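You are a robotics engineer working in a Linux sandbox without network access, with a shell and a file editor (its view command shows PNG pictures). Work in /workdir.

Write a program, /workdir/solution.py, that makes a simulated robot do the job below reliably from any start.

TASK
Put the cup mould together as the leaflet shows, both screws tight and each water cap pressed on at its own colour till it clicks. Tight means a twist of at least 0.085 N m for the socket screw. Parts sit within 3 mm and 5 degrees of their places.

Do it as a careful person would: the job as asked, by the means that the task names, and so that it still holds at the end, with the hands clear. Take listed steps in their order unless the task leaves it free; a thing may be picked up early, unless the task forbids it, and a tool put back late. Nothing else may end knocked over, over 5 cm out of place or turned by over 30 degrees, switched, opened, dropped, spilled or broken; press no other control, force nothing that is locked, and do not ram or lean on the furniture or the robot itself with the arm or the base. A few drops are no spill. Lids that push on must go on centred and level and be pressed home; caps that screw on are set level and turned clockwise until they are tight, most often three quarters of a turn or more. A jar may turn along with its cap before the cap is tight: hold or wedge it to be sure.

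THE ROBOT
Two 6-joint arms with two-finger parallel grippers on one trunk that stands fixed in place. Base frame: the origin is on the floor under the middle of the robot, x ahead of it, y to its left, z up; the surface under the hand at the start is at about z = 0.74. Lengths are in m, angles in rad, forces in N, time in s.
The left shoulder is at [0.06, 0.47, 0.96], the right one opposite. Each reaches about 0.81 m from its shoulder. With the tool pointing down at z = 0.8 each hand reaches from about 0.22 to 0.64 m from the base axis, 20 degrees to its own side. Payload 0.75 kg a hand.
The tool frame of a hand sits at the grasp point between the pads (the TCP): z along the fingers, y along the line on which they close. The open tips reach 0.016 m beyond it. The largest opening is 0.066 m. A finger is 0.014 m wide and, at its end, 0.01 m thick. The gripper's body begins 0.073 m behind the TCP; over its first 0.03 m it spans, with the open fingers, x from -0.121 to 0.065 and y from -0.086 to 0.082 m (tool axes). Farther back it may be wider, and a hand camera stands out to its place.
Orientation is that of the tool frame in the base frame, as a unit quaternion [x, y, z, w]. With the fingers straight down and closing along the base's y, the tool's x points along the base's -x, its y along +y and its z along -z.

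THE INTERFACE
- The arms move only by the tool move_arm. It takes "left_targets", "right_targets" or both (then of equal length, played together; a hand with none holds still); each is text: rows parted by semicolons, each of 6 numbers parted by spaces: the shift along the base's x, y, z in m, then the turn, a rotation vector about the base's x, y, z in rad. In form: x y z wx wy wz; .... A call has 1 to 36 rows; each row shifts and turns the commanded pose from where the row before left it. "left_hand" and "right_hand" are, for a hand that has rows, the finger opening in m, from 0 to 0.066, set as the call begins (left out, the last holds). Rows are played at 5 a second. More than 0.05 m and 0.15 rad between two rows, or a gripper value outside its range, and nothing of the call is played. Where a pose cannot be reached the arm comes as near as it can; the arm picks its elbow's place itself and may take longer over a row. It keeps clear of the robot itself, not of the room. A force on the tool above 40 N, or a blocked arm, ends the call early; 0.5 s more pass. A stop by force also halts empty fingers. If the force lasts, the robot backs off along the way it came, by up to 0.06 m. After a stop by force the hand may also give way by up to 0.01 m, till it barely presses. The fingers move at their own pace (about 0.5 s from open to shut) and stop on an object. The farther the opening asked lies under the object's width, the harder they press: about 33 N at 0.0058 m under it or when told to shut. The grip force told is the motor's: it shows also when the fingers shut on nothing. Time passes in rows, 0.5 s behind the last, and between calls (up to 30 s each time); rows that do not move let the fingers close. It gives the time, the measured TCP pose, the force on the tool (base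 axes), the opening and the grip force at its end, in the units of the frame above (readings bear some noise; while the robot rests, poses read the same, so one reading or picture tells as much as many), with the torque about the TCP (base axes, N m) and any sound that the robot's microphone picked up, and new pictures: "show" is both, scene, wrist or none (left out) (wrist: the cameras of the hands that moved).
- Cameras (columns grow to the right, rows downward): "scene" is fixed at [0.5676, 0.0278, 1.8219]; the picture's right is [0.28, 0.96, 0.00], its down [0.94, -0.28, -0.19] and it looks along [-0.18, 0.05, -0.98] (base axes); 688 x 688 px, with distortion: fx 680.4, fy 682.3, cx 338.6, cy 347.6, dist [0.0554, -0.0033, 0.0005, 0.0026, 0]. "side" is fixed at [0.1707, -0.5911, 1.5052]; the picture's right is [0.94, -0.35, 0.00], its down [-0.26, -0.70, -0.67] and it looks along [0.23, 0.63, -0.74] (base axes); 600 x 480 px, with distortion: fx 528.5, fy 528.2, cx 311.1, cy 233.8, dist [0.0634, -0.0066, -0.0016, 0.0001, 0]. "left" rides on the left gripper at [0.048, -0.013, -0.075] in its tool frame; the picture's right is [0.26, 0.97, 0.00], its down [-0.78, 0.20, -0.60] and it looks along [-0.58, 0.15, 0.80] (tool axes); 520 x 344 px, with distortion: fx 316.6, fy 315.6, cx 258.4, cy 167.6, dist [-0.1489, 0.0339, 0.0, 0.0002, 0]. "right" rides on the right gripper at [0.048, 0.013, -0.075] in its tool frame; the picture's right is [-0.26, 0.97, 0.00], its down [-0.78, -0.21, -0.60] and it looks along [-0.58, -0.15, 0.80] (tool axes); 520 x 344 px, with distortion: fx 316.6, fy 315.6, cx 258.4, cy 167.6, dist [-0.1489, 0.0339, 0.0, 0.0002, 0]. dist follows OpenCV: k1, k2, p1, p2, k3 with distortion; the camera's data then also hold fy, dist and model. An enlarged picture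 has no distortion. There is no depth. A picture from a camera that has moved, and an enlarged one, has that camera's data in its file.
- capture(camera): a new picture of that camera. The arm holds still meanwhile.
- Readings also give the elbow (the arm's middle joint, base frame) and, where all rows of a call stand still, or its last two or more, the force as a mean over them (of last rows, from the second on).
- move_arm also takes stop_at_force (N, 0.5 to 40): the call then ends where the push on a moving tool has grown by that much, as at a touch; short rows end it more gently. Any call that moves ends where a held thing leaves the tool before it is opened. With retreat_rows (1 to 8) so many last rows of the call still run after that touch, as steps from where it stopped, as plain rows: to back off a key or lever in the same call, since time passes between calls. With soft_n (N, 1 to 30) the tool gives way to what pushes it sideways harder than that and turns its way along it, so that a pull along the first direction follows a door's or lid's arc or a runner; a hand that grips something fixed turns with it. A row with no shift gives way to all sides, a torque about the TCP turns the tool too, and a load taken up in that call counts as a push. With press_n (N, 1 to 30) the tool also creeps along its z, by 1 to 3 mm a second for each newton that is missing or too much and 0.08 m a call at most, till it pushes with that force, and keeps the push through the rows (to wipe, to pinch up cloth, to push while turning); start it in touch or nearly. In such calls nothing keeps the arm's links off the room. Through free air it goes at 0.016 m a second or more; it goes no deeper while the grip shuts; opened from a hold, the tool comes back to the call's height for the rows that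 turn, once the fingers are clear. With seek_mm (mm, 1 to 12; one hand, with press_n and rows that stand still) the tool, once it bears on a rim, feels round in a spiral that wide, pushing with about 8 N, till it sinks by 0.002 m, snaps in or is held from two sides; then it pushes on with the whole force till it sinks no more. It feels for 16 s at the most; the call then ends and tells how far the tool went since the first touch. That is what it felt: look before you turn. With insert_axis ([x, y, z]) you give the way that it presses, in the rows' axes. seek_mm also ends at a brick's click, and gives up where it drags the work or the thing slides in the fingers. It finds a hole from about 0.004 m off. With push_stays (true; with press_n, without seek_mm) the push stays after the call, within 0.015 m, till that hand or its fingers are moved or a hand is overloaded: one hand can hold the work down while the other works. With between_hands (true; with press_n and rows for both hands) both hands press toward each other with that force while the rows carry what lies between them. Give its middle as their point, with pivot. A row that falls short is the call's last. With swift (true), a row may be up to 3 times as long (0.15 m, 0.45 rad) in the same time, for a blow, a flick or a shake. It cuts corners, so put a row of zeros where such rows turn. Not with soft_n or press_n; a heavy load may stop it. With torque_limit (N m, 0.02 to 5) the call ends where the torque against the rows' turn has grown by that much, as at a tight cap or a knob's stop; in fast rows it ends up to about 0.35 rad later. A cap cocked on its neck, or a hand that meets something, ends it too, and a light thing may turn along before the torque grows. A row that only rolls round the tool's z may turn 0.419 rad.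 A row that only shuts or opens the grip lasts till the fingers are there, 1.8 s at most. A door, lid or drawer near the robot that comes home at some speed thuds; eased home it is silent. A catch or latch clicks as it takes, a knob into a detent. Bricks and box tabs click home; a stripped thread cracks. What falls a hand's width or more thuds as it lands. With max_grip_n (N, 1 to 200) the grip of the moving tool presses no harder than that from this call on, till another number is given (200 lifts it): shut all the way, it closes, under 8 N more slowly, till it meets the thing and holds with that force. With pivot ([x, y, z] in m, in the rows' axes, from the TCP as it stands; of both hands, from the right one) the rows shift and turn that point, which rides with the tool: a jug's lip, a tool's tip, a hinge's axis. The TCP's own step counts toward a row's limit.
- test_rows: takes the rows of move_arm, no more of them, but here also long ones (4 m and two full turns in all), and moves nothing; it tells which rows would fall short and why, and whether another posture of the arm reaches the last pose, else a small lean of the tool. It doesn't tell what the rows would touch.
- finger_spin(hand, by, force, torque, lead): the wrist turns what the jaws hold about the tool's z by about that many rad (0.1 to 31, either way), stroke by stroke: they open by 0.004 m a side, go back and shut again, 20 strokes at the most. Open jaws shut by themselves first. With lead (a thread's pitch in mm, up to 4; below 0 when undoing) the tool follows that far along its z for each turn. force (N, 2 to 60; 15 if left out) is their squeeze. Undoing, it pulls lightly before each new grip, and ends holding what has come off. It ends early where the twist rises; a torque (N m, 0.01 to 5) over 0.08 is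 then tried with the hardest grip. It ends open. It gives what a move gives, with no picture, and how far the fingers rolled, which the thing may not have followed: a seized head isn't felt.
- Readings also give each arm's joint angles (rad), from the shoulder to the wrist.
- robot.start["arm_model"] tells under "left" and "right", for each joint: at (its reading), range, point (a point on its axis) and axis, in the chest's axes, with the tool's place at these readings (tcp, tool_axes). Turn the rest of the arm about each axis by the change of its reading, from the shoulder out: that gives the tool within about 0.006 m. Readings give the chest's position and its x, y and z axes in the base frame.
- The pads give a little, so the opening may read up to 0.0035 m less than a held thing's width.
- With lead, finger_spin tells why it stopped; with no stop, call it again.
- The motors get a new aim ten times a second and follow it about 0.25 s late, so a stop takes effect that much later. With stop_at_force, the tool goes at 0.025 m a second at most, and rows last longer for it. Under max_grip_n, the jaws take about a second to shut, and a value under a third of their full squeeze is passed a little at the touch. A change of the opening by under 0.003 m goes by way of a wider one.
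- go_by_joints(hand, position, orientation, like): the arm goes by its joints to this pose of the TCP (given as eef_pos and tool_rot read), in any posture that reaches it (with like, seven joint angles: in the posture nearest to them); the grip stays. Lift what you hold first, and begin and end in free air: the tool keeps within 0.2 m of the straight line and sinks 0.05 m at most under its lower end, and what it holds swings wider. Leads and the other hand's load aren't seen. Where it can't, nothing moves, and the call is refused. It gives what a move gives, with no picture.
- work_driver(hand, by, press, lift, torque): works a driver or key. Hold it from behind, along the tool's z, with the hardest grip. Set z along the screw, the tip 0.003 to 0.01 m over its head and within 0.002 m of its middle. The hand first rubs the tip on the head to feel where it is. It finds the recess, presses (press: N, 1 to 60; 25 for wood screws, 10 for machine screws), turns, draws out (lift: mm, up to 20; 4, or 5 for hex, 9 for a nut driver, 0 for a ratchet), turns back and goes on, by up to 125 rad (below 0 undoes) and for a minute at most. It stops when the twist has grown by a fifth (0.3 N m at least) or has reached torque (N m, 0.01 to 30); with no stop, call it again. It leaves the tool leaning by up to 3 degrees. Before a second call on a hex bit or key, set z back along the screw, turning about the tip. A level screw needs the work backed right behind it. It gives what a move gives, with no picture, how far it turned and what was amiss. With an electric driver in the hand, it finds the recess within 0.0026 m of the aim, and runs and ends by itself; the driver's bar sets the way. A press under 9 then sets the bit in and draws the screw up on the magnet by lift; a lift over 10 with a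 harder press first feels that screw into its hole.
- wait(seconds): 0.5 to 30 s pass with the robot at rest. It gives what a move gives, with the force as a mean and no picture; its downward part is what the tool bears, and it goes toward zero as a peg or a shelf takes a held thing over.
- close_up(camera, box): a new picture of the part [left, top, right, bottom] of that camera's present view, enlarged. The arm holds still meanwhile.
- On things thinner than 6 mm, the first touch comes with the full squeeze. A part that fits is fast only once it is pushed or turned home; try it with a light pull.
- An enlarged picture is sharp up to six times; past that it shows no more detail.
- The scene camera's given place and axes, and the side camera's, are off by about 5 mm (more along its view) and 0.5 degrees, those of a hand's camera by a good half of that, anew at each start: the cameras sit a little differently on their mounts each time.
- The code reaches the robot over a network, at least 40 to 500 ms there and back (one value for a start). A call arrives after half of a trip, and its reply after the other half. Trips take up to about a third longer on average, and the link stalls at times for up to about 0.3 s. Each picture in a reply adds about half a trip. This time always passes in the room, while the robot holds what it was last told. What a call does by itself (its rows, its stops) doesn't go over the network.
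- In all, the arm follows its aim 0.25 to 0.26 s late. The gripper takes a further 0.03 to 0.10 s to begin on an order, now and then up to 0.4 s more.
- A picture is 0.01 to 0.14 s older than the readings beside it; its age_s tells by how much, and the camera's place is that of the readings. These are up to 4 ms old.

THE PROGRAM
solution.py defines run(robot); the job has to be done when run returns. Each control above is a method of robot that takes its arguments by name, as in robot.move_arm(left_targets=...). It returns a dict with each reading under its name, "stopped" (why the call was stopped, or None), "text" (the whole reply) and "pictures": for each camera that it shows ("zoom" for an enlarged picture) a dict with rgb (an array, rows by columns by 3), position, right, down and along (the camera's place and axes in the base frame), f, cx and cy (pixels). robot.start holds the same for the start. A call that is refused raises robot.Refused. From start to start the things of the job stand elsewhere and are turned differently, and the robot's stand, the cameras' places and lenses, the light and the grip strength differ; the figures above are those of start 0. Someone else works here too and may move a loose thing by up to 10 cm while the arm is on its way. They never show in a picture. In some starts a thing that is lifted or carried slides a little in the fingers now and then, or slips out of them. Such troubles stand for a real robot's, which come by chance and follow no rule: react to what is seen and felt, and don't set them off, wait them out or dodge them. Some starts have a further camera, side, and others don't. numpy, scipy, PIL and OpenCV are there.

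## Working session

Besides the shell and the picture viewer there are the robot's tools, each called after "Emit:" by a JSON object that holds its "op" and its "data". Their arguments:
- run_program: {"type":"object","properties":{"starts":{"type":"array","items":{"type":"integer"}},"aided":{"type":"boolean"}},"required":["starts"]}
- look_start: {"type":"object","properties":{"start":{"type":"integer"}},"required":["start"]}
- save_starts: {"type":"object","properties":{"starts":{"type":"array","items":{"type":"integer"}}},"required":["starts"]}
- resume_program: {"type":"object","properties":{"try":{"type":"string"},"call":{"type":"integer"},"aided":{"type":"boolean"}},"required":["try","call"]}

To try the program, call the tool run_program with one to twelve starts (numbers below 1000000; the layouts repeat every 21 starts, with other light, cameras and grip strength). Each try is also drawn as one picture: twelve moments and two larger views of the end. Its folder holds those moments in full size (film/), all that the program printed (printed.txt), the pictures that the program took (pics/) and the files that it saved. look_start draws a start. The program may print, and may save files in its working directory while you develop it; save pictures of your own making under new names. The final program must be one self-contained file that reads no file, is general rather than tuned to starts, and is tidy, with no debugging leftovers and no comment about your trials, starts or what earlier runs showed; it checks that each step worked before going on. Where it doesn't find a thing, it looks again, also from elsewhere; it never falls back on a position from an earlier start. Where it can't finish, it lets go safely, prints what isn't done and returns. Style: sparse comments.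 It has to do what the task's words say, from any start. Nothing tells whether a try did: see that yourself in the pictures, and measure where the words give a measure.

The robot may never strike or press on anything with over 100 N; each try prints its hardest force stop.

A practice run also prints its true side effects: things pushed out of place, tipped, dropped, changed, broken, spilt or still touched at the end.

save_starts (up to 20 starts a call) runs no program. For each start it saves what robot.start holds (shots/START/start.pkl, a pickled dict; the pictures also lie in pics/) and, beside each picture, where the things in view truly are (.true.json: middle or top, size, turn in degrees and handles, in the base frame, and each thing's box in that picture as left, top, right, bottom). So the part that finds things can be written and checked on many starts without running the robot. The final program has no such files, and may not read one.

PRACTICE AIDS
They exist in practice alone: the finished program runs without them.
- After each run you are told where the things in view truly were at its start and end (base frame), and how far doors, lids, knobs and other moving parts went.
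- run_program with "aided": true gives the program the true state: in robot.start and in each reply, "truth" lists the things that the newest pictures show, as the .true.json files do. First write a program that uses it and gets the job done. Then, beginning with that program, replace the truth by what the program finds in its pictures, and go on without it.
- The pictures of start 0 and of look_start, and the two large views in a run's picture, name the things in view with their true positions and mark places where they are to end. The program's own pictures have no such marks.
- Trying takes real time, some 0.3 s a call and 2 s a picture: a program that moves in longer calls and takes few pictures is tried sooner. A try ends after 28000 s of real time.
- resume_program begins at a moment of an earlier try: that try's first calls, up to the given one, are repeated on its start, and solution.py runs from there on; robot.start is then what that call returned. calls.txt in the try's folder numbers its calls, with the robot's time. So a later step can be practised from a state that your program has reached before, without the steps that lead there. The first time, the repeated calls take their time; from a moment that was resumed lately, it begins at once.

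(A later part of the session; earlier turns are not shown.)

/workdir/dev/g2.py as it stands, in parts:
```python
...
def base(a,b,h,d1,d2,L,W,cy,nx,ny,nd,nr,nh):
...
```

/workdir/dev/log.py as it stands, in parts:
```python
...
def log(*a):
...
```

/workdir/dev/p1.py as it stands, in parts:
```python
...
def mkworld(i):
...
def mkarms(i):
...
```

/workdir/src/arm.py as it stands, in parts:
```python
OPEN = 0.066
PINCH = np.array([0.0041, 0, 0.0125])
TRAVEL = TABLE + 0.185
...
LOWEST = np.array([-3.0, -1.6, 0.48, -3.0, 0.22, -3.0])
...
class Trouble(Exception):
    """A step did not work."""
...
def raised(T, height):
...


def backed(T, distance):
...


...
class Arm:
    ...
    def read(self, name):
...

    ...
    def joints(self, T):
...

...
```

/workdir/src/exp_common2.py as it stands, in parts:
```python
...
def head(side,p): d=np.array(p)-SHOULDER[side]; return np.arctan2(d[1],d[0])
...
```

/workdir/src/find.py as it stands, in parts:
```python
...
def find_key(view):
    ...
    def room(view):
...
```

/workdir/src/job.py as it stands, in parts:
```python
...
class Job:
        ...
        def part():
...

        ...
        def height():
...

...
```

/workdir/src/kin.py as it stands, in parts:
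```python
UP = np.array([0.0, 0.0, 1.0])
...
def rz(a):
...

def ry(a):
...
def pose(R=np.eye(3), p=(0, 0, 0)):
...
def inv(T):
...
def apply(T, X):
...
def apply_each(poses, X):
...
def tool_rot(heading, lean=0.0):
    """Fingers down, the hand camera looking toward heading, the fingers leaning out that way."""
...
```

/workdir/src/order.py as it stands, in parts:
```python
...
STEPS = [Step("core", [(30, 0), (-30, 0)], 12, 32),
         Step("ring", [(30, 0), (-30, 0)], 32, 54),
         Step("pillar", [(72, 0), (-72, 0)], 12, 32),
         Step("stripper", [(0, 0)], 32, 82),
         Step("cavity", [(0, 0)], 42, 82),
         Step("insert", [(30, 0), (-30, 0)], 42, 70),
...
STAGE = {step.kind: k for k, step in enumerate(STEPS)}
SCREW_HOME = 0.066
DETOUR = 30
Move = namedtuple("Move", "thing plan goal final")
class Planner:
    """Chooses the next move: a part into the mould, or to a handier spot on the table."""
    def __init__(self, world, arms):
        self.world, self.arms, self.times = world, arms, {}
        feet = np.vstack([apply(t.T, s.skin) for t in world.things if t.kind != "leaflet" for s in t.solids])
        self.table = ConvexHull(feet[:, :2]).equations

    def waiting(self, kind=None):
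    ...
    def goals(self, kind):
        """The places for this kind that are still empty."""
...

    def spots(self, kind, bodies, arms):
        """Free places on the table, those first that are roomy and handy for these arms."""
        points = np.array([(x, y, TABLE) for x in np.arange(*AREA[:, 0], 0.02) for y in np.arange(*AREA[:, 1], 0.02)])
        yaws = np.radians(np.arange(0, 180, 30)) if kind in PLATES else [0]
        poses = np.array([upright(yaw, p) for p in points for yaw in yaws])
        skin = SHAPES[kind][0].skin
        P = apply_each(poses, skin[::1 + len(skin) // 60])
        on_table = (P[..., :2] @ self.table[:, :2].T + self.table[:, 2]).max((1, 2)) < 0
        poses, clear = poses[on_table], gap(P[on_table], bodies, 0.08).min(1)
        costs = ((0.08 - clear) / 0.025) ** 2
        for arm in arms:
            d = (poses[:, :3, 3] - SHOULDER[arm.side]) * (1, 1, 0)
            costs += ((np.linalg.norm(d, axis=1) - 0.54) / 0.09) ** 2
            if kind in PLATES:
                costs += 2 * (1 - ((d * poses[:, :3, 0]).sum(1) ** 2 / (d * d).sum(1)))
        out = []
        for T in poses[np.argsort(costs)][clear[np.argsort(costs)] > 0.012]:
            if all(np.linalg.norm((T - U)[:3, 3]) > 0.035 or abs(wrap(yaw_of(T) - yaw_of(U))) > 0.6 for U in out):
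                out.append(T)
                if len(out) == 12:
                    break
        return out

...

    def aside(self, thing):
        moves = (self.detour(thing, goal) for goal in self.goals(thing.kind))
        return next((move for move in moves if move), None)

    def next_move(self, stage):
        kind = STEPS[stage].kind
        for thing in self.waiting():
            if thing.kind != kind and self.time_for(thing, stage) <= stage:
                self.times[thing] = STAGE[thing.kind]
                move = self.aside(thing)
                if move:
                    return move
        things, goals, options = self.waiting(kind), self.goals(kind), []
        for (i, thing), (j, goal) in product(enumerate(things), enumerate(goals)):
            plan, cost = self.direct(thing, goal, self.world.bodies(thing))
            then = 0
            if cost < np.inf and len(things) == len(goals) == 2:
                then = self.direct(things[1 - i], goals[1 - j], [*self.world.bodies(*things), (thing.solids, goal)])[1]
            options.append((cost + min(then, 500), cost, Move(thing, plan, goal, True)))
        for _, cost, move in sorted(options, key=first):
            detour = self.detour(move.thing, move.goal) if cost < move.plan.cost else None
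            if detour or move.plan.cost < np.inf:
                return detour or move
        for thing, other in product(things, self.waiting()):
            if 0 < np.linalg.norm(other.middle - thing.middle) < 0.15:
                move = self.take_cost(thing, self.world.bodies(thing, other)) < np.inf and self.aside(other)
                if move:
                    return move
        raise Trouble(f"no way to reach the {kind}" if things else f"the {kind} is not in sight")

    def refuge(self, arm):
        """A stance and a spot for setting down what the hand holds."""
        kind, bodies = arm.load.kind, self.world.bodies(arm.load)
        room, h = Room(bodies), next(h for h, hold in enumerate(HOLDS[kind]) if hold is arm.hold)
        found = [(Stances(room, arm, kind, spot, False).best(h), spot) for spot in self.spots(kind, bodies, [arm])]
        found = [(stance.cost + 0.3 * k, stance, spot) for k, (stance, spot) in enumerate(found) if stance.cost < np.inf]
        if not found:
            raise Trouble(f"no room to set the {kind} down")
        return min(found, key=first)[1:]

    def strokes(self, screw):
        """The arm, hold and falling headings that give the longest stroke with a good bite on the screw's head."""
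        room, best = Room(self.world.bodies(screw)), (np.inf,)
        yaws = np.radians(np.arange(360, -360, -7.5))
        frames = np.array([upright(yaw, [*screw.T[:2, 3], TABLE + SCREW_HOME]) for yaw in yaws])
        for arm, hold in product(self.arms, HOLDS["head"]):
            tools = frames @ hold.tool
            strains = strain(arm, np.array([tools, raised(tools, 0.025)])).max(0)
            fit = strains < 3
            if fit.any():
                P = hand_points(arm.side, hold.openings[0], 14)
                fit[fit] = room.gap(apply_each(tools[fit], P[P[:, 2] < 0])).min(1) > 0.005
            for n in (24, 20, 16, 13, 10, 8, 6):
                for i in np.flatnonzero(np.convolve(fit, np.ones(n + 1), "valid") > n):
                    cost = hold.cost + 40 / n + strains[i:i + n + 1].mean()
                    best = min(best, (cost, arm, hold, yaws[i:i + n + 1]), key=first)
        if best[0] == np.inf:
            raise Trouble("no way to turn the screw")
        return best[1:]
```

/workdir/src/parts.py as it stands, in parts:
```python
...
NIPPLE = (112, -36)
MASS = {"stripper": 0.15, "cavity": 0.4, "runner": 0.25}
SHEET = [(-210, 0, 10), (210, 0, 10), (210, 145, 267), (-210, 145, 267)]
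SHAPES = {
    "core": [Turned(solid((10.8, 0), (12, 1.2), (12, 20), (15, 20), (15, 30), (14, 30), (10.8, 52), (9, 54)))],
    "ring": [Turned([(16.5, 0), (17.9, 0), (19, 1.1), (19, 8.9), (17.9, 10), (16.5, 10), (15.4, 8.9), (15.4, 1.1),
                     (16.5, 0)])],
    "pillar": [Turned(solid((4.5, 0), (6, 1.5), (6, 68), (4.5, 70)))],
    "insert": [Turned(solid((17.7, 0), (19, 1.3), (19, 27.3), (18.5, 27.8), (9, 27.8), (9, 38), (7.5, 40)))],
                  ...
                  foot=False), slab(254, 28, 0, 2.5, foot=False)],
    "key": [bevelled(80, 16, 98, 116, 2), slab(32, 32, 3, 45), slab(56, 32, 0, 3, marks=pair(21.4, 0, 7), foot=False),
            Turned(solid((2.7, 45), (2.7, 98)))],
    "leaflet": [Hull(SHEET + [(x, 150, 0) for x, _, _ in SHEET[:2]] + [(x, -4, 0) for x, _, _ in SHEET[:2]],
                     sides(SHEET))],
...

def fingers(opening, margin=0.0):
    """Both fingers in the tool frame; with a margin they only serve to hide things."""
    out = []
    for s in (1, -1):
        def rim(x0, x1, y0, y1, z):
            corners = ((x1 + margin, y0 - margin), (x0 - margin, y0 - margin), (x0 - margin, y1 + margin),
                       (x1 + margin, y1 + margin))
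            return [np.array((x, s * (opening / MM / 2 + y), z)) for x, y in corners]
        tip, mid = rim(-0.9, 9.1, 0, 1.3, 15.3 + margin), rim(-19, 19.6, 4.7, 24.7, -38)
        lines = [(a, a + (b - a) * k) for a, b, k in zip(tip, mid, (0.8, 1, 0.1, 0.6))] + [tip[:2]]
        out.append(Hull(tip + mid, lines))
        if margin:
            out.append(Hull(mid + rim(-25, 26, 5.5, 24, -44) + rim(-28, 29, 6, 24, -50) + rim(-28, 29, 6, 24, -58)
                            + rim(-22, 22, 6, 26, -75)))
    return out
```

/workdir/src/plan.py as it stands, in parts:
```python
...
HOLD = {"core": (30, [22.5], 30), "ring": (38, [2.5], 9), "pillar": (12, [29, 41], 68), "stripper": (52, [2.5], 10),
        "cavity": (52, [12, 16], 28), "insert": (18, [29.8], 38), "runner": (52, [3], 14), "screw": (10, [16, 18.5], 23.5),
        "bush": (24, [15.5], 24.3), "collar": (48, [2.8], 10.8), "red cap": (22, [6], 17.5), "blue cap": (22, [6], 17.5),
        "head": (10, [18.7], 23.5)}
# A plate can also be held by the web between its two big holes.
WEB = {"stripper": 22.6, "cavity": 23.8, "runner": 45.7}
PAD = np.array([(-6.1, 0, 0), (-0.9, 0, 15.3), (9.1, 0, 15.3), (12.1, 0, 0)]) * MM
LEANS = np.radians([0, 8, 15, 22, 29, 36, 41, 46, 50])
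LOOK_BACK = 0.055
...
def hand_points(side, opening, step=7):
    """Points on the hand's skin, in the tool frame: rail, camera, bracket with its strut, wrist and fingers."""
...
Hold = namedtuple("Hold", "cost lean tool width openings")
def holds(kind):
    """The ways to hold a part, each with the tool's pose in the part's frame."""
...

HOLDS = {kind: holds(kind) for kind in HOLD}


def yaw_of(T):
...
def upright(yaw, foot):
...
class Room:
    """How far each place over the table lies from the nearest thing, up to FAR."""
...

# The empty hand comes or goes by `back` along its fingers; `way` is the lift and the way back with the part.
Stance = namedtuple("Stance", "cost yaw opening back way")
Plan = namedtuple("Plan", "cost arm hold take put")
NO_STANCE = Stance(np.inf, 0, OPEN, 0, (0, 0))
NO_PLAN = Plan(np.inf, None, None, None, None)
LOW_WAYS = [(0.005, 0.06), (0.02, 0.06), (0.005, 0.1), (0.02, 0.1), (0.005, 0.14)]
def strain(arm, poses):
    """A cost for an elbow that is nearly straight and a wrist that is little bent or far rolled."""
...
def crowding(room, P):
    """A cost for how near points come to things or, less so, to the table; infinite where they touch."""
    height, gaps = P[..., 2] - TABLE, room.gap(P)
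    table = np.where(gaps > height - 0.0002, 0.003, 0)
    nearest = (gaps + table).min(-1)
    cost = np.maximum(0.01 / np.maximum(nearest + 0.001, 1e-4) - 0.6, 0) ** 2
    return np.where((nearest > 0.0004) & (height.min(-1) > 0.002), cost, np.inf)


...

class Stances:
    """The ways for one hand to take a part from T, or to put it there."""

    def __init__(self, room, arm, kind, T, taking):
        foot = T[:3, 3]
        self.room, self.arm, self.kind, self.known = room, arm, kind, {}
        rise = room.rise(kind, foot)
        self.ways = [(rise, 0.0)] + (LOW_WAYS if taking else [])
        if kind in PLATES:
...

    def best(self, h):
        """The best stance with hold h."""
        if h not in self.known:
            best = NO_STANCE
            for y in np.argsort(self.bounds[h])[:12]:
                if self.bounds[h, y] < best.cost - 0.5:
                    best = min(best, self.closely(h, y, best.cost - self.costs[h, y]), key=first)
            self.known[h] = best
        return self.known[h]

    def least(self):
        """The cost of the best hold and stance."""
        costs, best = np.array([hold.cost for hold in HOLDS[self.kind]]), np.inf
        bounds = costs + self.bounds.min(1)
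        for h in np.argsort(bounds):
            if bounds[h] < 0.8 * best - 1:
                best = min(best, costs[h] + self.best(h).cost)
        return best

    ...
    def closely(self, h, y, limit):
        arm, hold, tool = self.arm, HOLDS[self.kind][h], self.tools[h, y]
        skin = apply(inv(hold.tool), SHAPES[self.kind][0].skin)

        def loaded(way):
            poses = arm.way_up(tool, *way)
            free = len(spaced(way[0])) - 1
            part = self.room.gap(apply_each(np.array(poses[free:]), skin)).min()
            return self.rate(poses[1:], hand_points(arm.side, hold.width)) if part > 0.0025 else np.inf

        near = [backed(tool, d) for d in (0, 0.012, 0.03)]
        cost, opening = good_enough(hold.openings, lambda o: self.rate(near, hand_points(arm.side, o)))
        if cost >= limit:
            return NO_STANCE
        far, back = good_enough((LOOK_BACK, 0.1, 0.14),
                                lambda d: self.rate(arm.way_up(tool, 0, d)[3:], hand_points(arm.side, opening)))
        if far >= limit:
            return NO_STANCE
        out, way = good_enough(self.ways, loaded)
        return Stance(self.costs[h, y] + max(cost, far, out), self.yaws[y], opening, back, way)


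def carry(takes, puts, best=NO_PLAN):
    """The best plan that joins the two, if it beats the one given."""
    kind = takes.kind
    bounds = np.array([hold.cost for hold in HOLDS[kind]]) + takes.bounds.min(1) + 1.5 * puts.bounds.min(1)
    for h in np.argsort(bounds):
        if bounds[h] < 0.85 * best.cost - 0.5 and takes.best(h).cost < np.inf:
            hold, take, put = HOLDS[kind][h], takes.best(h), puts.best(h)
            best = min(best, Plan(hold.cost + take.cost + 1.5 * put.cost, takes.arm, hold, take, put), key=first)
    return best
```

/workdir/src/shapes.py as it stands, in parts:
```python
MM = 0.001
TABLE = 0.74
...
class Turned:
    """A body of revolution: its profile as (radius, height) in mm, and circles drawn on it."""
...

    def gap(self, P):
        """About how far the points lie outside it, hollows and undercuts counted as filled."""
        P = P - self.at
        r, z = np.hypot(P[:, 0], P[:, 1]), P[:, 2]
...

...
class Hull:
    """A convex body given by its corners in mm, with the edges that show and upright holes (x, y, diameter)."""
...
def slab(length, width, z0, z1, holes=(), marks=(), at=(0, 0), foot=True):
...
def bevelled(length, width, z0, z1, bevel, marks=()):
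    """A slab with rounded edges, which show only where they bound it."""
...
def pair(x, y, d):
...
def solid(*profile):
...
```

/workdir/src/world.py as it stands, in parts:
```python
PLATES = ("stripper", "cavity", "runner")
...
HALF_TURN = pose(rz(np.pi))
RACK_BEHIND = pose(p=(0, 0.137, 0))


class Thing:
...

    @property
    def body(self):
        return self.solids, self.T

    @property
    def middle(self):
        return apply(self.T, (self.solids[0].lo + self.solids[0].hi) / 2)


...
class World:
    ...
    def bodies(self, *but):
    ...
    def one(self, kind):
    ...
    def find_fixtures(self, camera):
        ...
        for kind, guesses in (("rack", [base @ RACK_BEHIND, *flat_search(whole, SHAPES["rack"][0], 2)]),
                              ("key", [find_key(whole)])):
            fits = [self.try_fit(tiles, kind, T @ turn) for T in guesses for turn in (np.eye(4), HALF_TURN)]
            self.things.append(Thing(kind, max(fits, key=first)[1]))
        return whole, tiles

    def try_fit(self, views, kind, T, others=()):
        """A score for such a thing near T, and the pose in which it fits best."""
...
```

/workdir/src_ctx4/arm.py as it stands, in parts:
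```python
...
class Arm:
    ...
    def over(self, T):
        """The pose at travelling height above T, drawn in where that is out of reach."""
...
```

```bash
cd /workdir && cat dev/k6.py | head -30; export OMP_NUM_THREADS=1 OPENBLAS_NUM_THREADS=1; python3 dev/k6.py; cat dev/mock.py; cat dev/build.py dev/main.py dev/head.py; ls dev my | head -150
```

```text
exec(open('dev/p1.py').read().split("if __name__")[0])
for i in range(20):
    st=pickle.load(open(f'shots/{i}/start.pkl','rb')); v=View(st['pictures']['scene']); v.white=table_colour(v)
    B=true_base(i); K=find_key(v)
    S=[apply(B,(s*.057,s*.017,0)) for s in (1,-1)]
    d=lambda p:np.round([np.hypot(*(p-SHOULDER[a])[:2]) for a in ('left','right')],2)
    print(i,B[:2,3].round(3),round(np.degrees(yaw_of(B))),((inv(B)@K)[:2,3]*1e3).round(),round(np.degrees(yaw_of(K))),'key',d(apply(B,(.24,.135,0))),'screws',d(S[0]),d(S[1]),list(st['pictures']))
0 [0.46 0.03] -90 [238. 142.] -90 key [0.87 0.59] screws [0.65 0.61] [0.54 0.68] ['scene', 'right', 'left', 'side']
1 [ 0.46 -0.02] -90 [248. 124.] -90 key [0.91 0.57] screws [0.69 0.57] [0.58 0.64] ['scene', 'right', 'left', 'side']
2 [ 0.41 -0.07] -90 [318. 112.] -27 key [0.92 0.51] screws [0.7 0.5] [0.59 0.57] ['scene', 'right', 'left', 'side']
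3 [ 0.46 -0.02] -90 [246. 138.] -90 key [0.91 0.57] screws [0.69 0.57] [0.58 0.64] ['scene', 'right', 'left', 'side']
4 [ 0.46 -0.02] -90 [222. 124.] -84 key [0.91 0.57] screws [0.69 0.57] [0.58 0.64] ['scene', 'right', 'left', 'side']
5 [0.51 0.18] -90 [240. 142.] -84 key [0.79 0.71] screws [0.58 0.75] [0.49 0.83] ['scene', 'right', 'left', 'side']
6 [0.46 0.08] -90 [238. 144.] 87 key [0.83 0.62] screws [0.61 0.65] [0.51 0.72] ['scene', 'right', 'left', 'side']
7 [ 0.41 -0.02] -90 [282. 134.] 72 key [0.88 0.53] screws [0.66 0.54] [0.55 0.61] ['scene', 'right', 'left', 'side']
8 [0.51 0.03] -90 [248. 132.] -84 key [0.9  0.64] screws [0.68 0.64] [0.58 0.71] ['scene', 'right', 'left', 'side']
9 [0.46 0.03] -90 [236. 130.] -90 key [0.87 0.59] screws [0.65 0.61] [0.54 0.68] ['scene', 'right', 'left', 'side']
10 [ 0.46 -0.12] -90 [242. 118.] -90 key [0.99 0.55] screws [0.77 0.51] [0.66 0.56] ['scene', 'right', 'left', 'side']
11 [0.46 0.08] -90 [244. 140.] -90 key [0.83 0.62] screws [0.61 0.65] [0.51 0.72] ['scene', 'right', 'left', 'side']
12 [ 0.46 -0.02] -90 [246. 142.] -90 key [0.91 0.57] screws [0.69 0.57] [0.58 0.64] ['scene', 'right', 'left', 'side']
13 [0.51 0.13] -90 [238. 126.] -84 key [0.82 0.69] screws [0.61 0.72] [0.52 0.79] ['scene', 'right', 'left', 'side']
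14 [ 0.46 -0.02] -90 [242. 126.] -84 key [0.91 0.57] screws [0.69 0.57] [0.58 0.64] ['scene', 'right', 'left', 'side']
15 [ 0.46 -0.02] -90 [-156.  218.] -36 key [0.91 0.57] screws [0.69 0.57] [0.58 0.64] ['scene', 'right', 'left', 'side']
16 [0.46 0.03] -90 [240. 140.] -84 key [0.87 0.59] screws [0.65 0.61] [0.54 0.68] ['scene', 'right', 'left', 'side']
17 [0.46 0.03] -90 [236. 130.] -90 key [0.87 0.59] screws [0.65 0.61] [0.54 0.68] ['scene', 'right', 'left', 'side']
18 [0.51 0.13] -90 [242. 134.] -90 key [0.82 0.69] screws [0.61 0.72] [0.52 0.79] ['scene', 'right', 'left', 'side']
19 [0.46 0.03] -90 [240. 130.] -90 key [0.87 0.59] screws [0.65 0.61] [0.54 0.68] ['scene', 'right', 'left', 'side']
# dry run of the job's logic: ideal arms, no real vision
import sys
exec(open('dev/p1.py').read().split("if __name__")[0]); exec(open('src/job.py').read())
GIVE=GIVE*0; BAND=BAND*1e-3
def align(view,bodies,fixed,pivot,spread,*a,**k): return np.eye(4),0.9,np.eye(6)*1e-8
def match(*a): return 0.8,1.0,(0,0)
Arm.locate=lambda *a,**k:0.9
Arm.calibrate_mount=lambda *a:None
Arm.learn_friction=lambda *a:None
orub=Arm.rub
def rub(s,point,push,radius,shift=np.zeros(3)):
    orub(s,point,push,radius,shift)
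    if s.load and radius>=0.001: s.line(raised(s.tool(),-0.006))
Arm.rub=rub
otake=Job.take
def take(s,thing,plan): s.robot.robot.w=plan.hold.width; otake(s,thing,plan)
Job.take=take
Job.experiment=lambda *a:None
class Mock:
    Refused=RuntimeError
    def __init__(s,i,fails=()):
        s.start=pickle.load(open(f'shots/{i}/start.pkl','rb')); s.r=dict(s.start); s.r['text']=''; s.n=0; s.fails=fails; s.w=0.01
        s.aim={a:fk(a,np.delete(s.r[a+'_joint angles'],2)*JOINT_SIGN[a]) for a in('left','right')}
    def move_arm(s,**k):
        s.r=dict(s.r); s.n+=1; s.r['stopped']=None; s.r['pictures']={}
        for a in s.aim:
            if a+'_targets' in k:
                rows=k[a+'_targets'].split(';'); assert len(rows)<=36
                for row in rows:
                    x=np.array(row.split(),float); assert np.linalg.norm(x[:3])<=.05 and np.linalg.norm(x[3:])<=.15
                    s.aim[a]=motion(x,s.aim[a][:3,3])@s.aim[a]
                s.r['t']+=len(rows)*.2+.5
                s.r[a+'_joint angles']=np.insert(ik(a,s.aim[a])*JOINT_SIGN[a],2,0)
                if a+'_hand' in k:
                    o=k[a+'_hand']; s.r[a+'_gripper_width']=o if o else (0.009 if 'tighten' in [f.name for f in traceback.extract_stack()] else s.w-.001)
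                if k.get('torque_limit',9)<.12: s.r['stopped']='torque'
                if s.n in s.fails: s.r['stopped']='mock'; s.r[a+'_gripper_width']=0 if s.n%2 else s.r[a+'_gripper_width']
        return s.r
    def capture(s,camera): return {'pictures':{camera:s.start['pictures'][camera]}}
    def close_up(s,camera,box): return {'pictures':{'zoom':s.start['pictures'][camera]}}
i=int(sys.argv[1]); LOGFILE.append(open('my/mock.txt','w'))
robot=Counted(Mock(i,[int(a) for a in sys.argv[2:]])); job=Job(robot); WORLD.append(job.world); W0=mkworld(i)
def ff(s,camera): s.things=[Thing(t.kind,t.T) for t in W0.things]; s.red_side=1; return None,None
World.find_fixtures=ff
count=[0]
def fp(s,*a,**k):
    count[0]+=1
    if count[0]%6==0:
        for kind in s.missing():
            s.things.append(Thing(kind,next(t.T for t in W0.things if t.kind==kind and all(np.abs(u.T-t.T).max()>1e-3 for u in s.things if u.kind==kind))))
World.find_parts=fp
job.work(); print('\n'.join(NOTES)); print(CALLS)
import sys
main=sys.argv[1] if len(sys.argv)>1 else 'dev/main.py'
files=['dev/head.py']+[f'src/{n}.py' for n in('kin','shapes','parts','vision','find','world')]+['dev/log.py']+[f'src/{n}.py' for n in('arm','plan','order','job')]+[main]
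s=''.join(open(f).read() for f in files)
open('solution.py','w').write(s); compile(s,'solution.py','exec')


def run(robot):
    LOGFILE.append(open("log.txt", "w"))
    robot = Counted(robot)
    try:
        job = Job(robot)
        WORLD.append(job.world)
        job.work()
    except Exception:
        traceback.print_exc(file=LOGFILE[0])
        NOTES.append(traceback.format_exc()[-300:])
    log("NOTE end")
    dump()
    LOGFILE[0].close()
    print("\n".join(NOTES[-14:]))
import re
from collections import namedtuple
from functools import lru_cache
from itertools import combinations, product

import cv2
import numpy as np
from scipy.ndimage import map_coordinates
from scipy.spatial import ConvexHull
from scipy.spatial.transform import Rotation
dev:
L
a1.py
a2.py
a3.py
a4.py
a5.py
a6.py
build.py
f1.py
g1.py
g2.py
g3.py
g4.py
g5.py
g6.py
g7.py
geo.py
h1.py
h10.py
h11.py
h2.py
h3.py
h4.py
h5.py
h6.py
h7.py
h8.py
h9.py
head.py
k1.py
k2.py
k3.py
k4.py
k5.py
k6.py
kin0.py
l1.py
l2.py
l3.py
l4.py
log.py
main.py
meas.py
memwatch.sh
mock.py
p1.py
p2.py
p3.py
p4.py
plot.py
s1.py
sheet.py
top.py
x_nip.py
x_slip.py
x_tight.py

my:
fix.png
hand.pkl
leaf.pkl
leaf.png
mem.txt
mock.txt
p1a.txt
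p1b.txt
pnp9.pkl
pnp9b.pkl
r.png
sc0.png
sc12.png
sc18.png
sc6.png
solution_015.py
w21.pkl
w23.pkl
w26.pkl
w29.pkl
w31.pkl
w33.pkl
z.png
```

```bash
cd /workdir && cp -r src src_ctx7 && cat dev/p1.py && sed -n 1,60p dev/geo.py && cat dev/sheet.py
python3 - <<'EOF'
import re
p='/workdir/src/parts.py'; s=open(p).read()
s=s.replace('''    "key": [bevelled(80, 16, 98, 116, 2), slab(32, 32, 3, 45), slab(56, 32, 0, 3, marks=pair(21.4, 0, 7), foot=False),
            Turned(solid((2.7, 45), (2.7, 98)))],
''','''    "holder": [slab(32, 32, 3, 45, [(0, 0, 8)]), slab(56, 32, 0, 3, marks=pair(21.4, 0, 7), foot=False)],
    "key": [bevelled(80, 16, KEY - 18, KEY, 2), Turned(solid((2.7, 0), (2.7, KEY - 18)))],
''')
s=s.replace('''MASS = {''','''KEY, KEY_FOOT = 110, 6
MASS = {''')
s=s.replace('''

def fingers(''','''HEXAGON = [(2.95 * np.cos(a), 2.95 * np.sin(a), z) for z in (24, 23.9) for a in np.arange(6) * np.pi / 3]
SOCKET = [Hull(HEXAGON, [(HEXAGON[k], HEXAGON[(k + 1) % 6]) for k in range(6)])]


def fingers(''')
open(p,'w').write(s)

p='/workdir/src/shapes.py'; s=open(p).read()
s=s.replace('''    def gap(self, P):
        """About how far the points lie outside it''','''    def rests(self):
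        """The poses in which it can come to rest on the plane z = 0, other than on its foot; each is about its middle."""
        r, z = self.profile.T
        weights = np.diff(z) * (r[1:] ** 2 + r[:-1] ** 2)
        centre = np.array([0, weights @ (z[1:] + z[:-1]) / 2 / weights.sum()])
        hull, out = ConvexHull(np.r_[self.profile, self.profile * (-1, 1)]), []
        for ends, (nx, nz, offset) in zip(hull.points[hull.simplices], hull.equations):
            if nx > -1e-6 and nz > -0.9 and ((ends - centre) @ (nz, -nx)).prod() < 0:
                R = ry(np.arctan2(nx, -nz))
                out.append(pose(R, (-R[0, 2] * centre[1], 0, -offset)))
        return out

    def gap(self, P):
        """About how far the points lie outside it''')
open(p,'w').write(s)
EOF
```

```text
exec(open('dev/geo.py').read())
import time
class R: pass
LEAF=pickle.load(open('my/leaf.pkl','rb'))
def mkworld(i):
    w=World(None); B=true_base(i); w.things=[Thing('base',B),Thing('rack',B@RACK_BEHIND),Thing('key',B@pose(p=(.24,.135,0))),Thing('leaflet',LEAF[i][0] if i not in (4,11,13) else B@pose(p=(0,.27,0)))]
    w.things+=[Thing(k,T) for k,T in truth(i)]
    if i not in (4,11,13) and w.has_room('red cap',LEAF[i][1]): w.things.append(Thing('red cap',LEAF[i][1]))
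    return w
def mkarms(i):
    r=R(); r.start=pickle.load(open(f'shots/{i}/start.pkl','rb')); return [Arm(r,s) for s in('left','right')]
if __name__=='__main__' and sys.argv[0].endswith('p1.py'):
  for i in map(int,sys.argv[1:]):
    arms=mkarms(i); w=mkworld(i); w.red_side=1; B=w.one('base').T; t0=time.time(); out=[]; P=Planner(w,arms)
    for stage,step in enumerate(STEPS):
        n=0
        while P.goals(step.kind) and P.waiting(step.kind) and n<6:
            n+=1
            try: m=P.next_move(stage)
            except Trouble as e:
                t=P.waiting(step.kind)[0]; out.append(f'FAIL {e} {(inv(B)@t.T)[:2,3]*1e3}'); t.T=P.goals(step.kind)[0]; t.placed=True; continue
            p=m.plan
            if p.cost>14 or not m.final: out.append(f'{m.thing.kind}:{p.arm.side[0]}{np.degrees(p.hold.lean):.0f}/{p.take.cost:.0f}/{p.put.cost:.0f}'+(f'{p.take.way}' if p.take.way[1] else '')+(f'b{p.take.back}' if p.take.back>.06 else '')+('' if m.final else f'@{stage}{((inv(B)@m.thing.T)[:2,3]*1e3).round()}->{((inv(B)@m.goal)[:2,3]*1e3).round()}')+('WEB' if p.hold.cost>29 else ''))
            m.thing.T=m.goal; m.thing.placed=m.final
    print(i,B[:2,3].round(2),' '.join(out),round(time.time()-t0),flush=True)
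import pickle,sys
exec(''.join(open(f).read() for f in ('dev/head.py','src/kin.py','src/shapes.py','src/parts.py','src/vision.py','src/find.py','src/world.py','dev/log.py','src/arm.py','src/plan.py','src/order.py')))
np.set_printoptions(precision=4,suppress=True,linewidth=160)
def fitgen(view,solids,T,basis,others=(),reaches=(12,8,5,3,2,2,2)):
    for reach in reaches:
        E=outline(view,solids,T,others,3); uv,n=pixels_and_normals(view,E,T); d,w=nearest_edges(view,uv,n,reach)
        def mv(x): return pose(rot(x[3:])@T[:3,:3],T[:3,3]+x[:3])
        J=np.stack([((pixels_and_normals(view,E,mv(np.eye(6)[b]*1e-5))[0]-uv)*n).sum(1)/1e-5 for b in basis],1)
        x=np.zeros(len(basis))
        for it in range(5):
            ww=w/(1+((d-J@x)/(reach/4))**2); x=np.linalg.lstsq(J*np.sqrt(ww)[:,None],d*np.sqrt(ww),rcond=None)[0]
        X=np.zeros(6); X[list(basis)]=x; T=mv(X)
    return T
def coarse(view,solids,T,R=60,others=()):
    E=outline(view,solids,T,others,4); uv,n=pixels_and_normals(view,E,T)
    gx=cv2.Sobel(view.img,-1,1,0)/8; gy=cv2.Sobel(view.img,-1,0,1)/8
    S=np.zeros((2*R+1,2*R+1)); maps={}
    for (u,v),m in zip(uv.round().astype(int),n):
        b=int(round(np.arctan2(m[1],m[0])/np.pi*8))%8
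        if b not in maps:
            c,s=np.cos(b*np.pi/8),np.sin(b*np.pi/8); r=np.maximum(np.linalg.norm(gx*c+gy*s,axis=2)-np.linalg.norm(gx*s-gy*c,axis=2),0)
            maps[b]=np.pad(cv2.GaussianBlur(r/(r+6),(0,0),1.5),R)
        S+=maps[b][v:v+2*R+1,u:u+2*R+1]
    j,i=np.unravel_index(S.argmax(),S.shape)
    return np.array([i-R,j-R])
def shift_plane(view,T,duv):
    p=T[:3,3]; J=np.stack([(view.project(p+e*1e-4)-view.project(p))/1e-4 for e in np.eye(3)[:2]],1)
    return pose(T[:3,:3],p+np.r_[np.linalg.solve(J,duv),0])
def draw(view,items,scale=1,crop=None,others=()):
    im=cv2.resize(view.rgb,None,fx=scale,fy=scale,interpolation=cv2.INTER_CUBIC)
    for k,(solids,T) in enumerate(items):
        E=outline(view,solids,T,[b for j,b in enumerate(items) if j!=k]+list(others),4/scale); uv=pixels_and_normals(view,E,T)[0]
        for u,v in (uv+.5)*scale-.5: cv2.circle(im,(int(u*16),int(v*16)),12,(0,255,0),-1,cv2.LINE_AA,4)
    if crop is not None:
        (u,v),h=crop; u,v=int(u*scale),int(v*scale); im=np.pad(im,((h,h),(h,h),(0,0)))[v:v+2*h,u:u+2*h]
    return im
NAME={'copper core':'core','brass stripper ring':'ring','guide pillar':'pillar','steel cavity insert':'insert','socket screw':'screw','sprue bush':'bush','wide locating ring':'collar','blue water cap':'blue cap','blue stripper plate':'stripper','thick cavity plate':'cavity','black runner plate':'runner'}
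def dimfit(build,p0,obs,prior=1.0,reaches=(10,8,6,5,4,3,3,2,2),verbose=True):
    """obs: list of [view,T,sigma6,others]"""
    names=list(p0); x=np.array([p0[k] for k in names],float); x0=x.copy(); T0=[o[1].copy() for o in obs]
    acc=[np.zeros(6) for o in obs]
    for reach in reaches:
        rows=[];res=[];ws=[]
        for k,o in enumerate(obs):
            view,T,sig=o[:3]; others=o[3] if len(o)>3 else []
            own=apply(inv(T),view.T[:3,3]); S=build(**dict(zip(names,x)))
            steps=[3*np.linalg.norm(own-(s.lo+s.hi)/2)/view.f[0] for s in S]
            def allc(x): return np.vstack([c for s,st in zip(build(**dict(zip(names,x))),steps) for c in s.curves(own,st)])
            E=allc(x); X=apply(T,E[:,:3]); seen=view.within(view.project(X))&~hidden(X,view.T[:3,3],[(S,T),*others])
            E=E[seen]; uv,n=pixels_and_normals(view,E,T); d,w=nearest_edges(view,uv,n,reach)
            J=np.zeros((len(E),len(x)+6*len(obs)))
            for i in range(len(x)):
                for eps in (1e-4,-1e-4):
                    xx=x.copy(); xx[i]+=eps; E2=allc(xx)
                    if len(E2)==len(seen): break
                J[:,i]=((pixels_and_normals(view,E2[seen],T)[0]-uv)*n).sum(1)/eps
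            for b in range(6):
                e=np.eye(6)[b]*1e-6
                J[:,len(x)+6*k+b]=((pixels_and_normals(view,E,pose(rot(e[3:])@T[:3,:3],T[:3,3]+e[:3]))[0]-uv)*n).sum(1)/1e-6
            rows.append(J);res.append(d);ws.append(w)
import sys,cv2,numpy as np,glob
# sheet.py cols scale run:picindex ...   (picindex = pN of the log)
cols,scale=int(sys.argv[1]),float(sys.argv[2])
ims=[]
for a in sys.argv[3:]:
    if ':' in a: run,a=a.split(':')
    fs=sorted((f for f in glob.glob(f'runs/{run}/pics/*.png') if '/000_' not in f),key=lambda f:int(f.split('/')[-1].split('_')[0]))
    im=cv2.imread(fs[int(a)-1]); H,W=int(344*scale),int(520*scale)
    k=min(H/im.shape[0],W/im.shape[1]); im=cv2.resize(im,None,fx=k,fy=k,interpolation=cv2.INTER_AREA if k<1 else cv2.INTER_CUBIC)[:H,:W]; im=np.pad(im,((0,H-im.shape[0]),(0,W-im.shape[1]),(0,0)))
    cv2.putText(im,run[4:]+' '+a,(4,16),0,.55,(0,255,255),2); ims.append(im)
while len(ims)%cols: ims.append(ims[0]*0)
cv2.imwrite('my/z.png',np.vstack([np.hstack(ims[i:i+cols]) for i in range(0,len(ims),cols)]))
```

```bash
cd /workdir && python3 - <<'EOF'
p='src/plan.py'; s=open(p).read()
def rep(a,b,n=1):
    global s
    assert s.count(a)>=1,a
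    s=s.replace(a,b)
rep('WEB = {"stripper": 22.6, "cavity": 23.8, "runner": 45.7}','WEB = {"stripper": 21.4, "cavity": 22.6, "runner": 41.7}')
rep('41, 46, 50])','41, 46, 50, 54])')
rep('''HOLDS = {kind: holds(kind) for kind in HOLD}
''','''def hold_at(cost, lean, x, z, width):
    R = tool_rot(0, lean)
    return Hold(cost, lean, pose(R, np.array([x, 0, z]) * MM - R @ PINCH), width * MM, [(width + m) * MM for m in (14, 9, 6)])


def side_holds(kind):
    """The ways to hold a part from its side, so as to lay it down anew."""
    width, heights, top = HOLD[kind]
    return [hold_at(5 * (lean - np.pi / 2) ** 2, side * lean, -side * shift, (heights[-1] + top) / 2, width)
            for lean, side, shift in product(np.radians(np.arange(60, 145, 12)), (1, -1), (0, 2))]


HOLDS = {kind: holds(kind) for kind in HOLD}
HOLDS["key"] = [hold_at(5 * lean ** 2, lean, 1.5, KEY - 11, 16) for lean in np.radians(np.arange(0, 67, 6))]
END_HOLDS = [hold_at(0, lean, -27, KEY - 11, 16) for lean in np.radians([48, 54, 60])]
''')
rep('''Stance = namedtuple("Stance", "cost yaw opening back way")''','''Stance = namedtuple("Stance", "cost turn opening back way")''')
rep('''NO_STANCE = Stance(np.inf, 0, OPEN''','''NO_STANCE = Stance(np.inf, np.eye(4), OPEN''')
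rep('''# The empty hand comes or goes by `back` along its fingers; `way` is the lift and the way back with the part.''',
'''# `turn` is about the part's own axis. The empty hand comes or goes by `back` along its fingers;
# `way` is the lift and the way back with the part.''')
rep('(height.min(-1) > 0.002)','(height.min(-1) > 0.0012)')
a=s.index('class Stances:'); b=s.index('    def best(self, h):')
s=s[:a]+'''def turns(kind, T, mould):
    """The turns about a part's own axis that make no matter, with a cost for each."""
    if kind == "key":
        offs = np.radians(np.tile(np.arange(-21, 22, 7), 2))
        return offs + np.repeat([0, np.pi], 7), 20 * offs ** 2
    if kind in PLATES or abs(T[2, 2]) < 0.9:
        return np.array([0, np.pi]), 0
    return yaw_of(mould) - yaw_of(T) + np.radians(np.arange(0, 360, 7.5)), 0


class Stances:
    """The ways for one hand to take a part from T, or to put it there."""

    def __init__(self, room, arm, kind, T, taking, holds=None):
        self.room, self.arm, self.kind, self.holds, self.known = room, arm, kind, holds or HOLDS[kind], {}
        rise = room.rise(kind, T[:3, 3])
        self.ways = [(rise, 0.0)] + (LOW_WAYS if taking else [])
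        angles, extra = turns(kind, T, room.bodies[0][1])
        self.turns = np.array([pose(rz(a)) for a in angles])
        tools = T @ self.turns @ np.array([h.tool for h in self.holds])[:, None]
        costs = strain(arm, np.array([tools, raised(tools, 0.025 if taking else rise), backed(tools, LOOK_BACK)])).max(0) + extra
        high = tools.copy()
        high[..., 2, 3] = TRAVEL + 0.03
        costs[(arm.joints(high)[..., 4] < LOWEST[4]) | (tools[..., 2, 2] > -0.38)] = np.inf
        self.tools, self.costs, self.bounds = tools, costs, costs.copy()
        for h, hold in enumerate(self.holds):
            fit = costs[h] < np.inf
            if fit.any():
                P = apply_each(tools[h, fit], hand_points(arm.side, hold.openings[-1], 30))
                self.bounds[h, fit] += crowding(room, P)

'''+s[b:]
rep('for hold in HOLDS[self.kind]]), np.inf','for hold in self.holds]), np.inf')
rep('self.arm, HOLDS[self.kind][h], self.tools','self.arm, self.holds[h], self.tools')
rep('skin = apply(inv(hold.tool), SHAPES[self.kind][0].skin)','skin = apply(inv(hold.tool), np.vstack([s.skin for s in SHAPES[self.kind]]))')
rep('self.yaws[y], opening','self.turns[y], opening')
rep('''    kind = takes.kind
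    bounds = np.array([hold.cost for hold in HOLDS[kind]])''','''    bounds = np.array([hold.cost for hold in takes.holds])''')
rep('HOLDS[kind][h], takes.best(h)','takes.holds[h], takes.best(h)')
open(p,'w').write(s)
EOF
export OMP_NUM_THREADS=1 OPENBLAS_NUM_THREADS=1; python3 - <<'EOF'
exec(open('/workdir/dev/geo.py').read())
for k in ('screw','bush','core','insert','pillar','red cap','ring'):
    print(k,[(round(np.degrees(np.arctan2(T[0,2],T[2,2]))),(T[:3,3]*1e3).round(1).tolist()) for T in SHAPES[k][0].rests()])
EOF
```

```text
screw [(83, [-14.7, 0.0, 2.9]), (-180, [0.0, 0.0, 24.0])]
bush [(64, [-15.0, 0.0, 4.9]), (-180, [0.0, 0.0, 25.5]), (90, [-16.7, 0.0, 12.0])]
core [(90, [-27.0, 0.0, 15.0]), (-180, [0.0, 0.0, 54.0])]
insert [(90, [-15.7, 0.0, 19.0]), (132, [-11.6, 0.0, 32.4]), (-180, [0.0, 0.0, 40.0])]
pillar [(90, [-34.9, 0.0, 6.0]), (-180, [0.0, 0.0, 70.0])]
red cap [(90, [-12.3, 0.0, 10.9]), (-180, [0.0, 0.0, 27.0])]
ring [(-180, [0.0, 0.0, 10.0]), (90, [-5.0, 0.0, 19.0])]
```

```bash
cd /workdir && python3 - <<'EOF'
p='src/order.py'; s=open(p).read()
def rep(a,b):
    global s
    assert s.count(a)==1,a
    s=s.replace(a,b)
rep('''SCREW_HOME = 0.066
''','''SCREW_HOME, SCREW = 0.066, 0.024
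''')
rep('''    def spots(self, kind, bodies, arms):''','''    def spots(self, kind, bodies, arms, distance=0.54):''')
rep('''axis=1) - 0.54) / 0.09''','''axis=1) - distance) / 0.09''')
rep('''    def aside(self, thing):''','''    def turn_round(self, thing):
        """A move that lays a fallen part down so that it can be stood up."""
        kind, bodies, best, least = thing.kind, self.world.bodies(thing), None, np.inf
        room, holds = Room(bodies), side_holds(kind)
        lying = max(SHAPES[kind][0].rests(), key=lambda T: T[2, 2])
        for arm in self.arms:
            takes = Stances(room, arm, kind, thing.T, True, holds)
            bound = takes.least()
            for spot, yaw in product(self.spots(kind, bodies, [arm], 0.42), np.arange(8) * np.pi / 4):
                if bound + 12 < least:
                    T = spot @ pose(rz(yaw)) @ lying
                    then = Stances(room, arm, kind, T, True).least()
                    if bound + then < least:
                        plan = carry(takes, Stances(room, arm, kind, T, False, holds))
                        if plan.cost + then < least:
                            best, least = Move(thing, plan, T, False), plan.cost + then
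        return best

    def aside(self, thing):''')
rep('''        for _, cost, move in sorted(options, key=first):
''','''        for _, cost, move in sorted(options, key=first):
            if move.thing.fallen and cost > 2 * DETOUR and move.thing not in self.laid:
                self.laid.append(move.thing)
                move = self.turn_round(move.thing) or move
                if not move.final:
                    return move
''')
rep('''self.world, self.arms, self.times = world, arms, {}''','''self.world, self.arms, self.times, self.laid = world, arms, {}, []''')
a=s.index('    def refuge(self, arm):')
s=s[:a]+'''    def refuge(self, arm):
        """A stance and a spot for setting down what the hand holds."""
        kind, bodies = arm.load.kind, self.world.bodies(arm.load)
        room, found = Room(bodies), []
        rest = np.eye(4) if abs(arm.hold.lean) < 1 else max(SHAPES[kind][0].rests(), key=lambda T: T[2, 2])
        for k, spot in enumerate(self.spots(kind, bodies, [arm])):
            stance = Stances(room, arm, kind, spot @ rest, False, [arm.hold]).best(0)
            found.append((stance.cost + 0.3 * k, stance, spot @ rest))
        if not found or min(found, key=first)[0] == np.inf:
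            raise Trouble(f"no room to set the {kind} down")
        return min(found, key=first)[1:]

    def strokes(self, screw):
        """The arm, hold and falling headings that give the longest stroke with a good bite on the screw's head."""
        room, foot = Room(self.world.bodies(screw)), [*screw.T[:2, 3], TABLE + SCREW_HOME]
        found = [(*stroke(room, arm, hold, foot, 7.5, 45, 180), arm, hold) for arm, hold in product(self.arms, HOLDS["head"])]
        cost, yaws, arm, hold = min(found, key=first)
        if cost == np.inf:
            raise Trouble("no way to turn the screw")
        return arm, hold, yaws

    def key_stroke(self, arm, hold, screw):
        room = Room(self.world.bodies(self.world.one("key")))
        return stroke(room, arm, hold, [*screw.T[:2, 3], TABLE + SCREW_HOME + SCREW], 2.5, 70, 110)

    def key_plans(self, screws):
        """The plan to take the key from its holder and, if the other hand must work it, the plan to take it over."""
        key, best = self.world.one("key"), (np.inf,)
        room = Room(self.world.bodies(key))
        for arm, other in (self.arms, self.arms[::-1]):
            takes = Stances(room, arm, "key", key.T, True)
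            ends = Stances(room, other, "key", key.T, True, END_HOLDS)
            for h, hold in enumerate(takes.holds):
                cost = sum(self.key_stroke(arm, hold, screw)[0] for screw in screws)
                if cost < best[0]:
                    take = takes.best(h)
                    best = min(best, (cost + take.cost, Plan(0, arm, hold, take, take), None), key=first)
                for e, end in enumerate(END_HOLDS):
                    fetch = ends.best(e)
                    if hold.lean + end.lean > 1.75 and cost + fetch.cost + DETOUR < best[0]:
                        best = (cost + fetch.cost + DETOUR, Plan(0, other, end, fetch, fetch), (arm, hold))
        if best[0] == np.inf:
            raise Trouble("no way to work the key")
        return best[1:]
'''
open(p,'w').write(s)

p='src/plan.py'; s=open(p).read()
s+='''

def stroke(room, arm, hold, foot, step, least, most):
    """The cost and the falling headings of the best stroke about the upright through foot; its sizes are in degrees."""
    yaws, best = np.radians(np.arange(360, -360, -step)), (np.inf, None)
    tools = np.array([upright(yaw, foot) for yaw in yaws]) @ hold.tool
    strains = strain(arm, np.array([tools, raised(tools, 0.02)])).max(0)
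    fit = strains < 4
    if fit.any():
        P = hand_points(arm.side, hold.openings[0], 14)
        fit[fit] = room.gap(apply_each(tools[fit], P[P[:, 2] < 0])).min(1) > 0.005
    for n in range(round(least / step), round(most / step) + 1, 2):
        for i in np.flatnonzero(np.convolve(fit, np.ones(n + 1), "valid") > n):
            best = min(best, (hold.cost + 300 / (n * step) + strains[i:i + n + 1].mean(), yaws[i:i + n + 1]), key=first)
    return best
'''
open(p,'w').write(s)

p='src/world.py'; s=open(p).read()
rep('''RACK_BEHIND = pose(p=(0, 0.137, 0))
''','''RACK_BEHIND, HOLDER_BESIDE = pose(p=(0, 0.137, 0)), pose(p=(0.24, 0.137, 0))
IN_HOLDER = pose(p=KEY_FOOT * MM * UP)
''')
rep('''    @property
    def middle(self):''','''    @property
    def fallen(self):
        return self.T[2, 2] < 0.9

    @property
    def middle(self):''')
rep('''                              ("key", [find_key(whole)])):
''','''                              ("key", [base @ HOLDER_BESIDE @ IN_HOLDER, find_key(whole) @ IN_HOLDER])):
''')
rep('''        return whole, tiles
''','''        under = pose(base[:3, :3], [*self.one("key").T[:2, 3], TABLE])
        self.things.append(Thing("holder", max((self.try_fit(tiles, "holder", under @ pose(rz(a))) for a in (0, np.pi / 2)), key=first)[1]))
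        log("key", ((inv(base) @ self.one("key").T)[:2, 3] * 1e3).round(1), ((inv(base) @ self.one("holder").T)[:2, 3] * 1e3).round(1))  #D
        return whole, tiles
''')
open(p,'w').write(s)

p='dev/p1.py'; s=open(p).read()
rep("Thing('key',B@pose(p=(.24,.135,0)))","Thing('key',B@HOLDER_BESIDE@IN_HOLDER),Thing('holder',B@HOLDER_BESIDE)")
open(p,'w').write(s)
open('dev/k7.py','w').write('''exec(open('dev/p1.py').read().split("if __name__")[0])
for i in map(int,sys.argv[1:]):
    arms=mkarms(i); w=mkworld(i); w.red_side=1; P=Planner(w,arms); t0=time.time()
    for step in STEPS[:8]:
        for t,G in zip(P.waiting(step.kind),P.goals(step.kind)): t.T=G; t.placed=True
    screws=[t for t in w.things if t.kind=='screw']
    out=[]
    for s in screws:
        arm,hold,yaws=P.strokes(s); out.append(f'{arm.side[0]}{np.degrees(hold.lean):.0f}:{np.degrees(yaws[0]-yaws[-1]):.0f}')
    try: plan,second=P.key_plans(screws)
    except Trouble as e: print(i,out,e); continue
    arm,hold=second or (plan.arm,plan.hold)
    print(i,out,plan.arm.side,round(np.degrees(plan.hold.lean)),round(plan.take.cost,1),round(np.degrees(yaw_of(w.one('key').T@plan.take.turn))),plan.take.way,'->',arm.side,round(np.degrees(hold.lean)),[(round(c,1),np.degrees(y[[0,-1]]).round().tolist()) for c,y in (P.key_stroke(arm,hold,s) for s in screws)],round(time.time()-t0))
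''')
EOF
export OMP_NUM_THREADS=1 OPENBLAS_NUM_THREADS=1; python3 dev/k7.py 0 1 2 5 6 & python3 dev/k7.py 7 8 10 13 ; wait
```

```text
7 ['r0:180', 'l0:180'] right 24 0.8 90 (np.float64(0.049000000000000044), 0.0) -> right 24 [(np.float64(3.8), [102.0, -7.0]), (np.float64(4.0), [112.0, 2.0])] 4
8 ['r29:105', 'l8:180'] right 60 1.4 83 (np.float64(0.049000000000000044), 0.0) -> left 42 [(np.float64(7.2), [-10.0, -85.0]), (np.float64(5.9), [12.0, -98.0])] 2
10 ['r0:180', 'r0:180'] right 6 0.7 90 (np.float64(0.049000000000000044), 0.0) -> right 6 [(np.float64(2.9), [90.0, -20.0]), (np.float64(3.2), [102.0, -7.0])] 3
13 ['l15:120', 'l0:180'] right 60 1.6 83 (np.float64(0.049000000000000044), 0.0) -> left 42 [(np.float64(5.7), [15.0, -95.0]), (np.float64(6.2), [22.0, -88.0])] 3
0 ['r15:120', 'l0:180'] right 42 0.9 90 (np.float64(0.049000000000000044), 0.0) -> right 42 [(np.float64(5.8), [102.0, -7.0]), (np.float64(6.9), [95.0, 15.0])] 3
1 ['r8:180', 'l8:180'] right 30 0.8 90 (np.float64(0.049000000000000044), 0.0) -> right 30 [(np.float64(4.3), [98.0, -12.0]), (np.float64(5.0), [-260.0, -355.0])] 3
2 ['r0:180', 'r0:180'] right 12 0.7 90 (np.float64(0.049000000000000044), 0.0) -> right 12 [(np.float64(3.1), [98.0, -12.0]), (np.float64(3.1), [110.0, 0.0])] 3
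5 ['l8:180', 'l0:180'] right 60 2.2 76 (np.float64(0.049000000000000044), 0.0) -> left 42 [(np.float64(5.9), [18.0, -92.0]), (np.float64(6.3), [28.0, -82.0])] 3
6 ['l15:120', 'l0:180'] right 60 1.2 90 (np.float64(0.049000000000000044), 0.0) -> left 42 [(np.float64(5.7), [7.0, -102.0]), (np.float64(6.2), [15.0, -95.0])] 2
```

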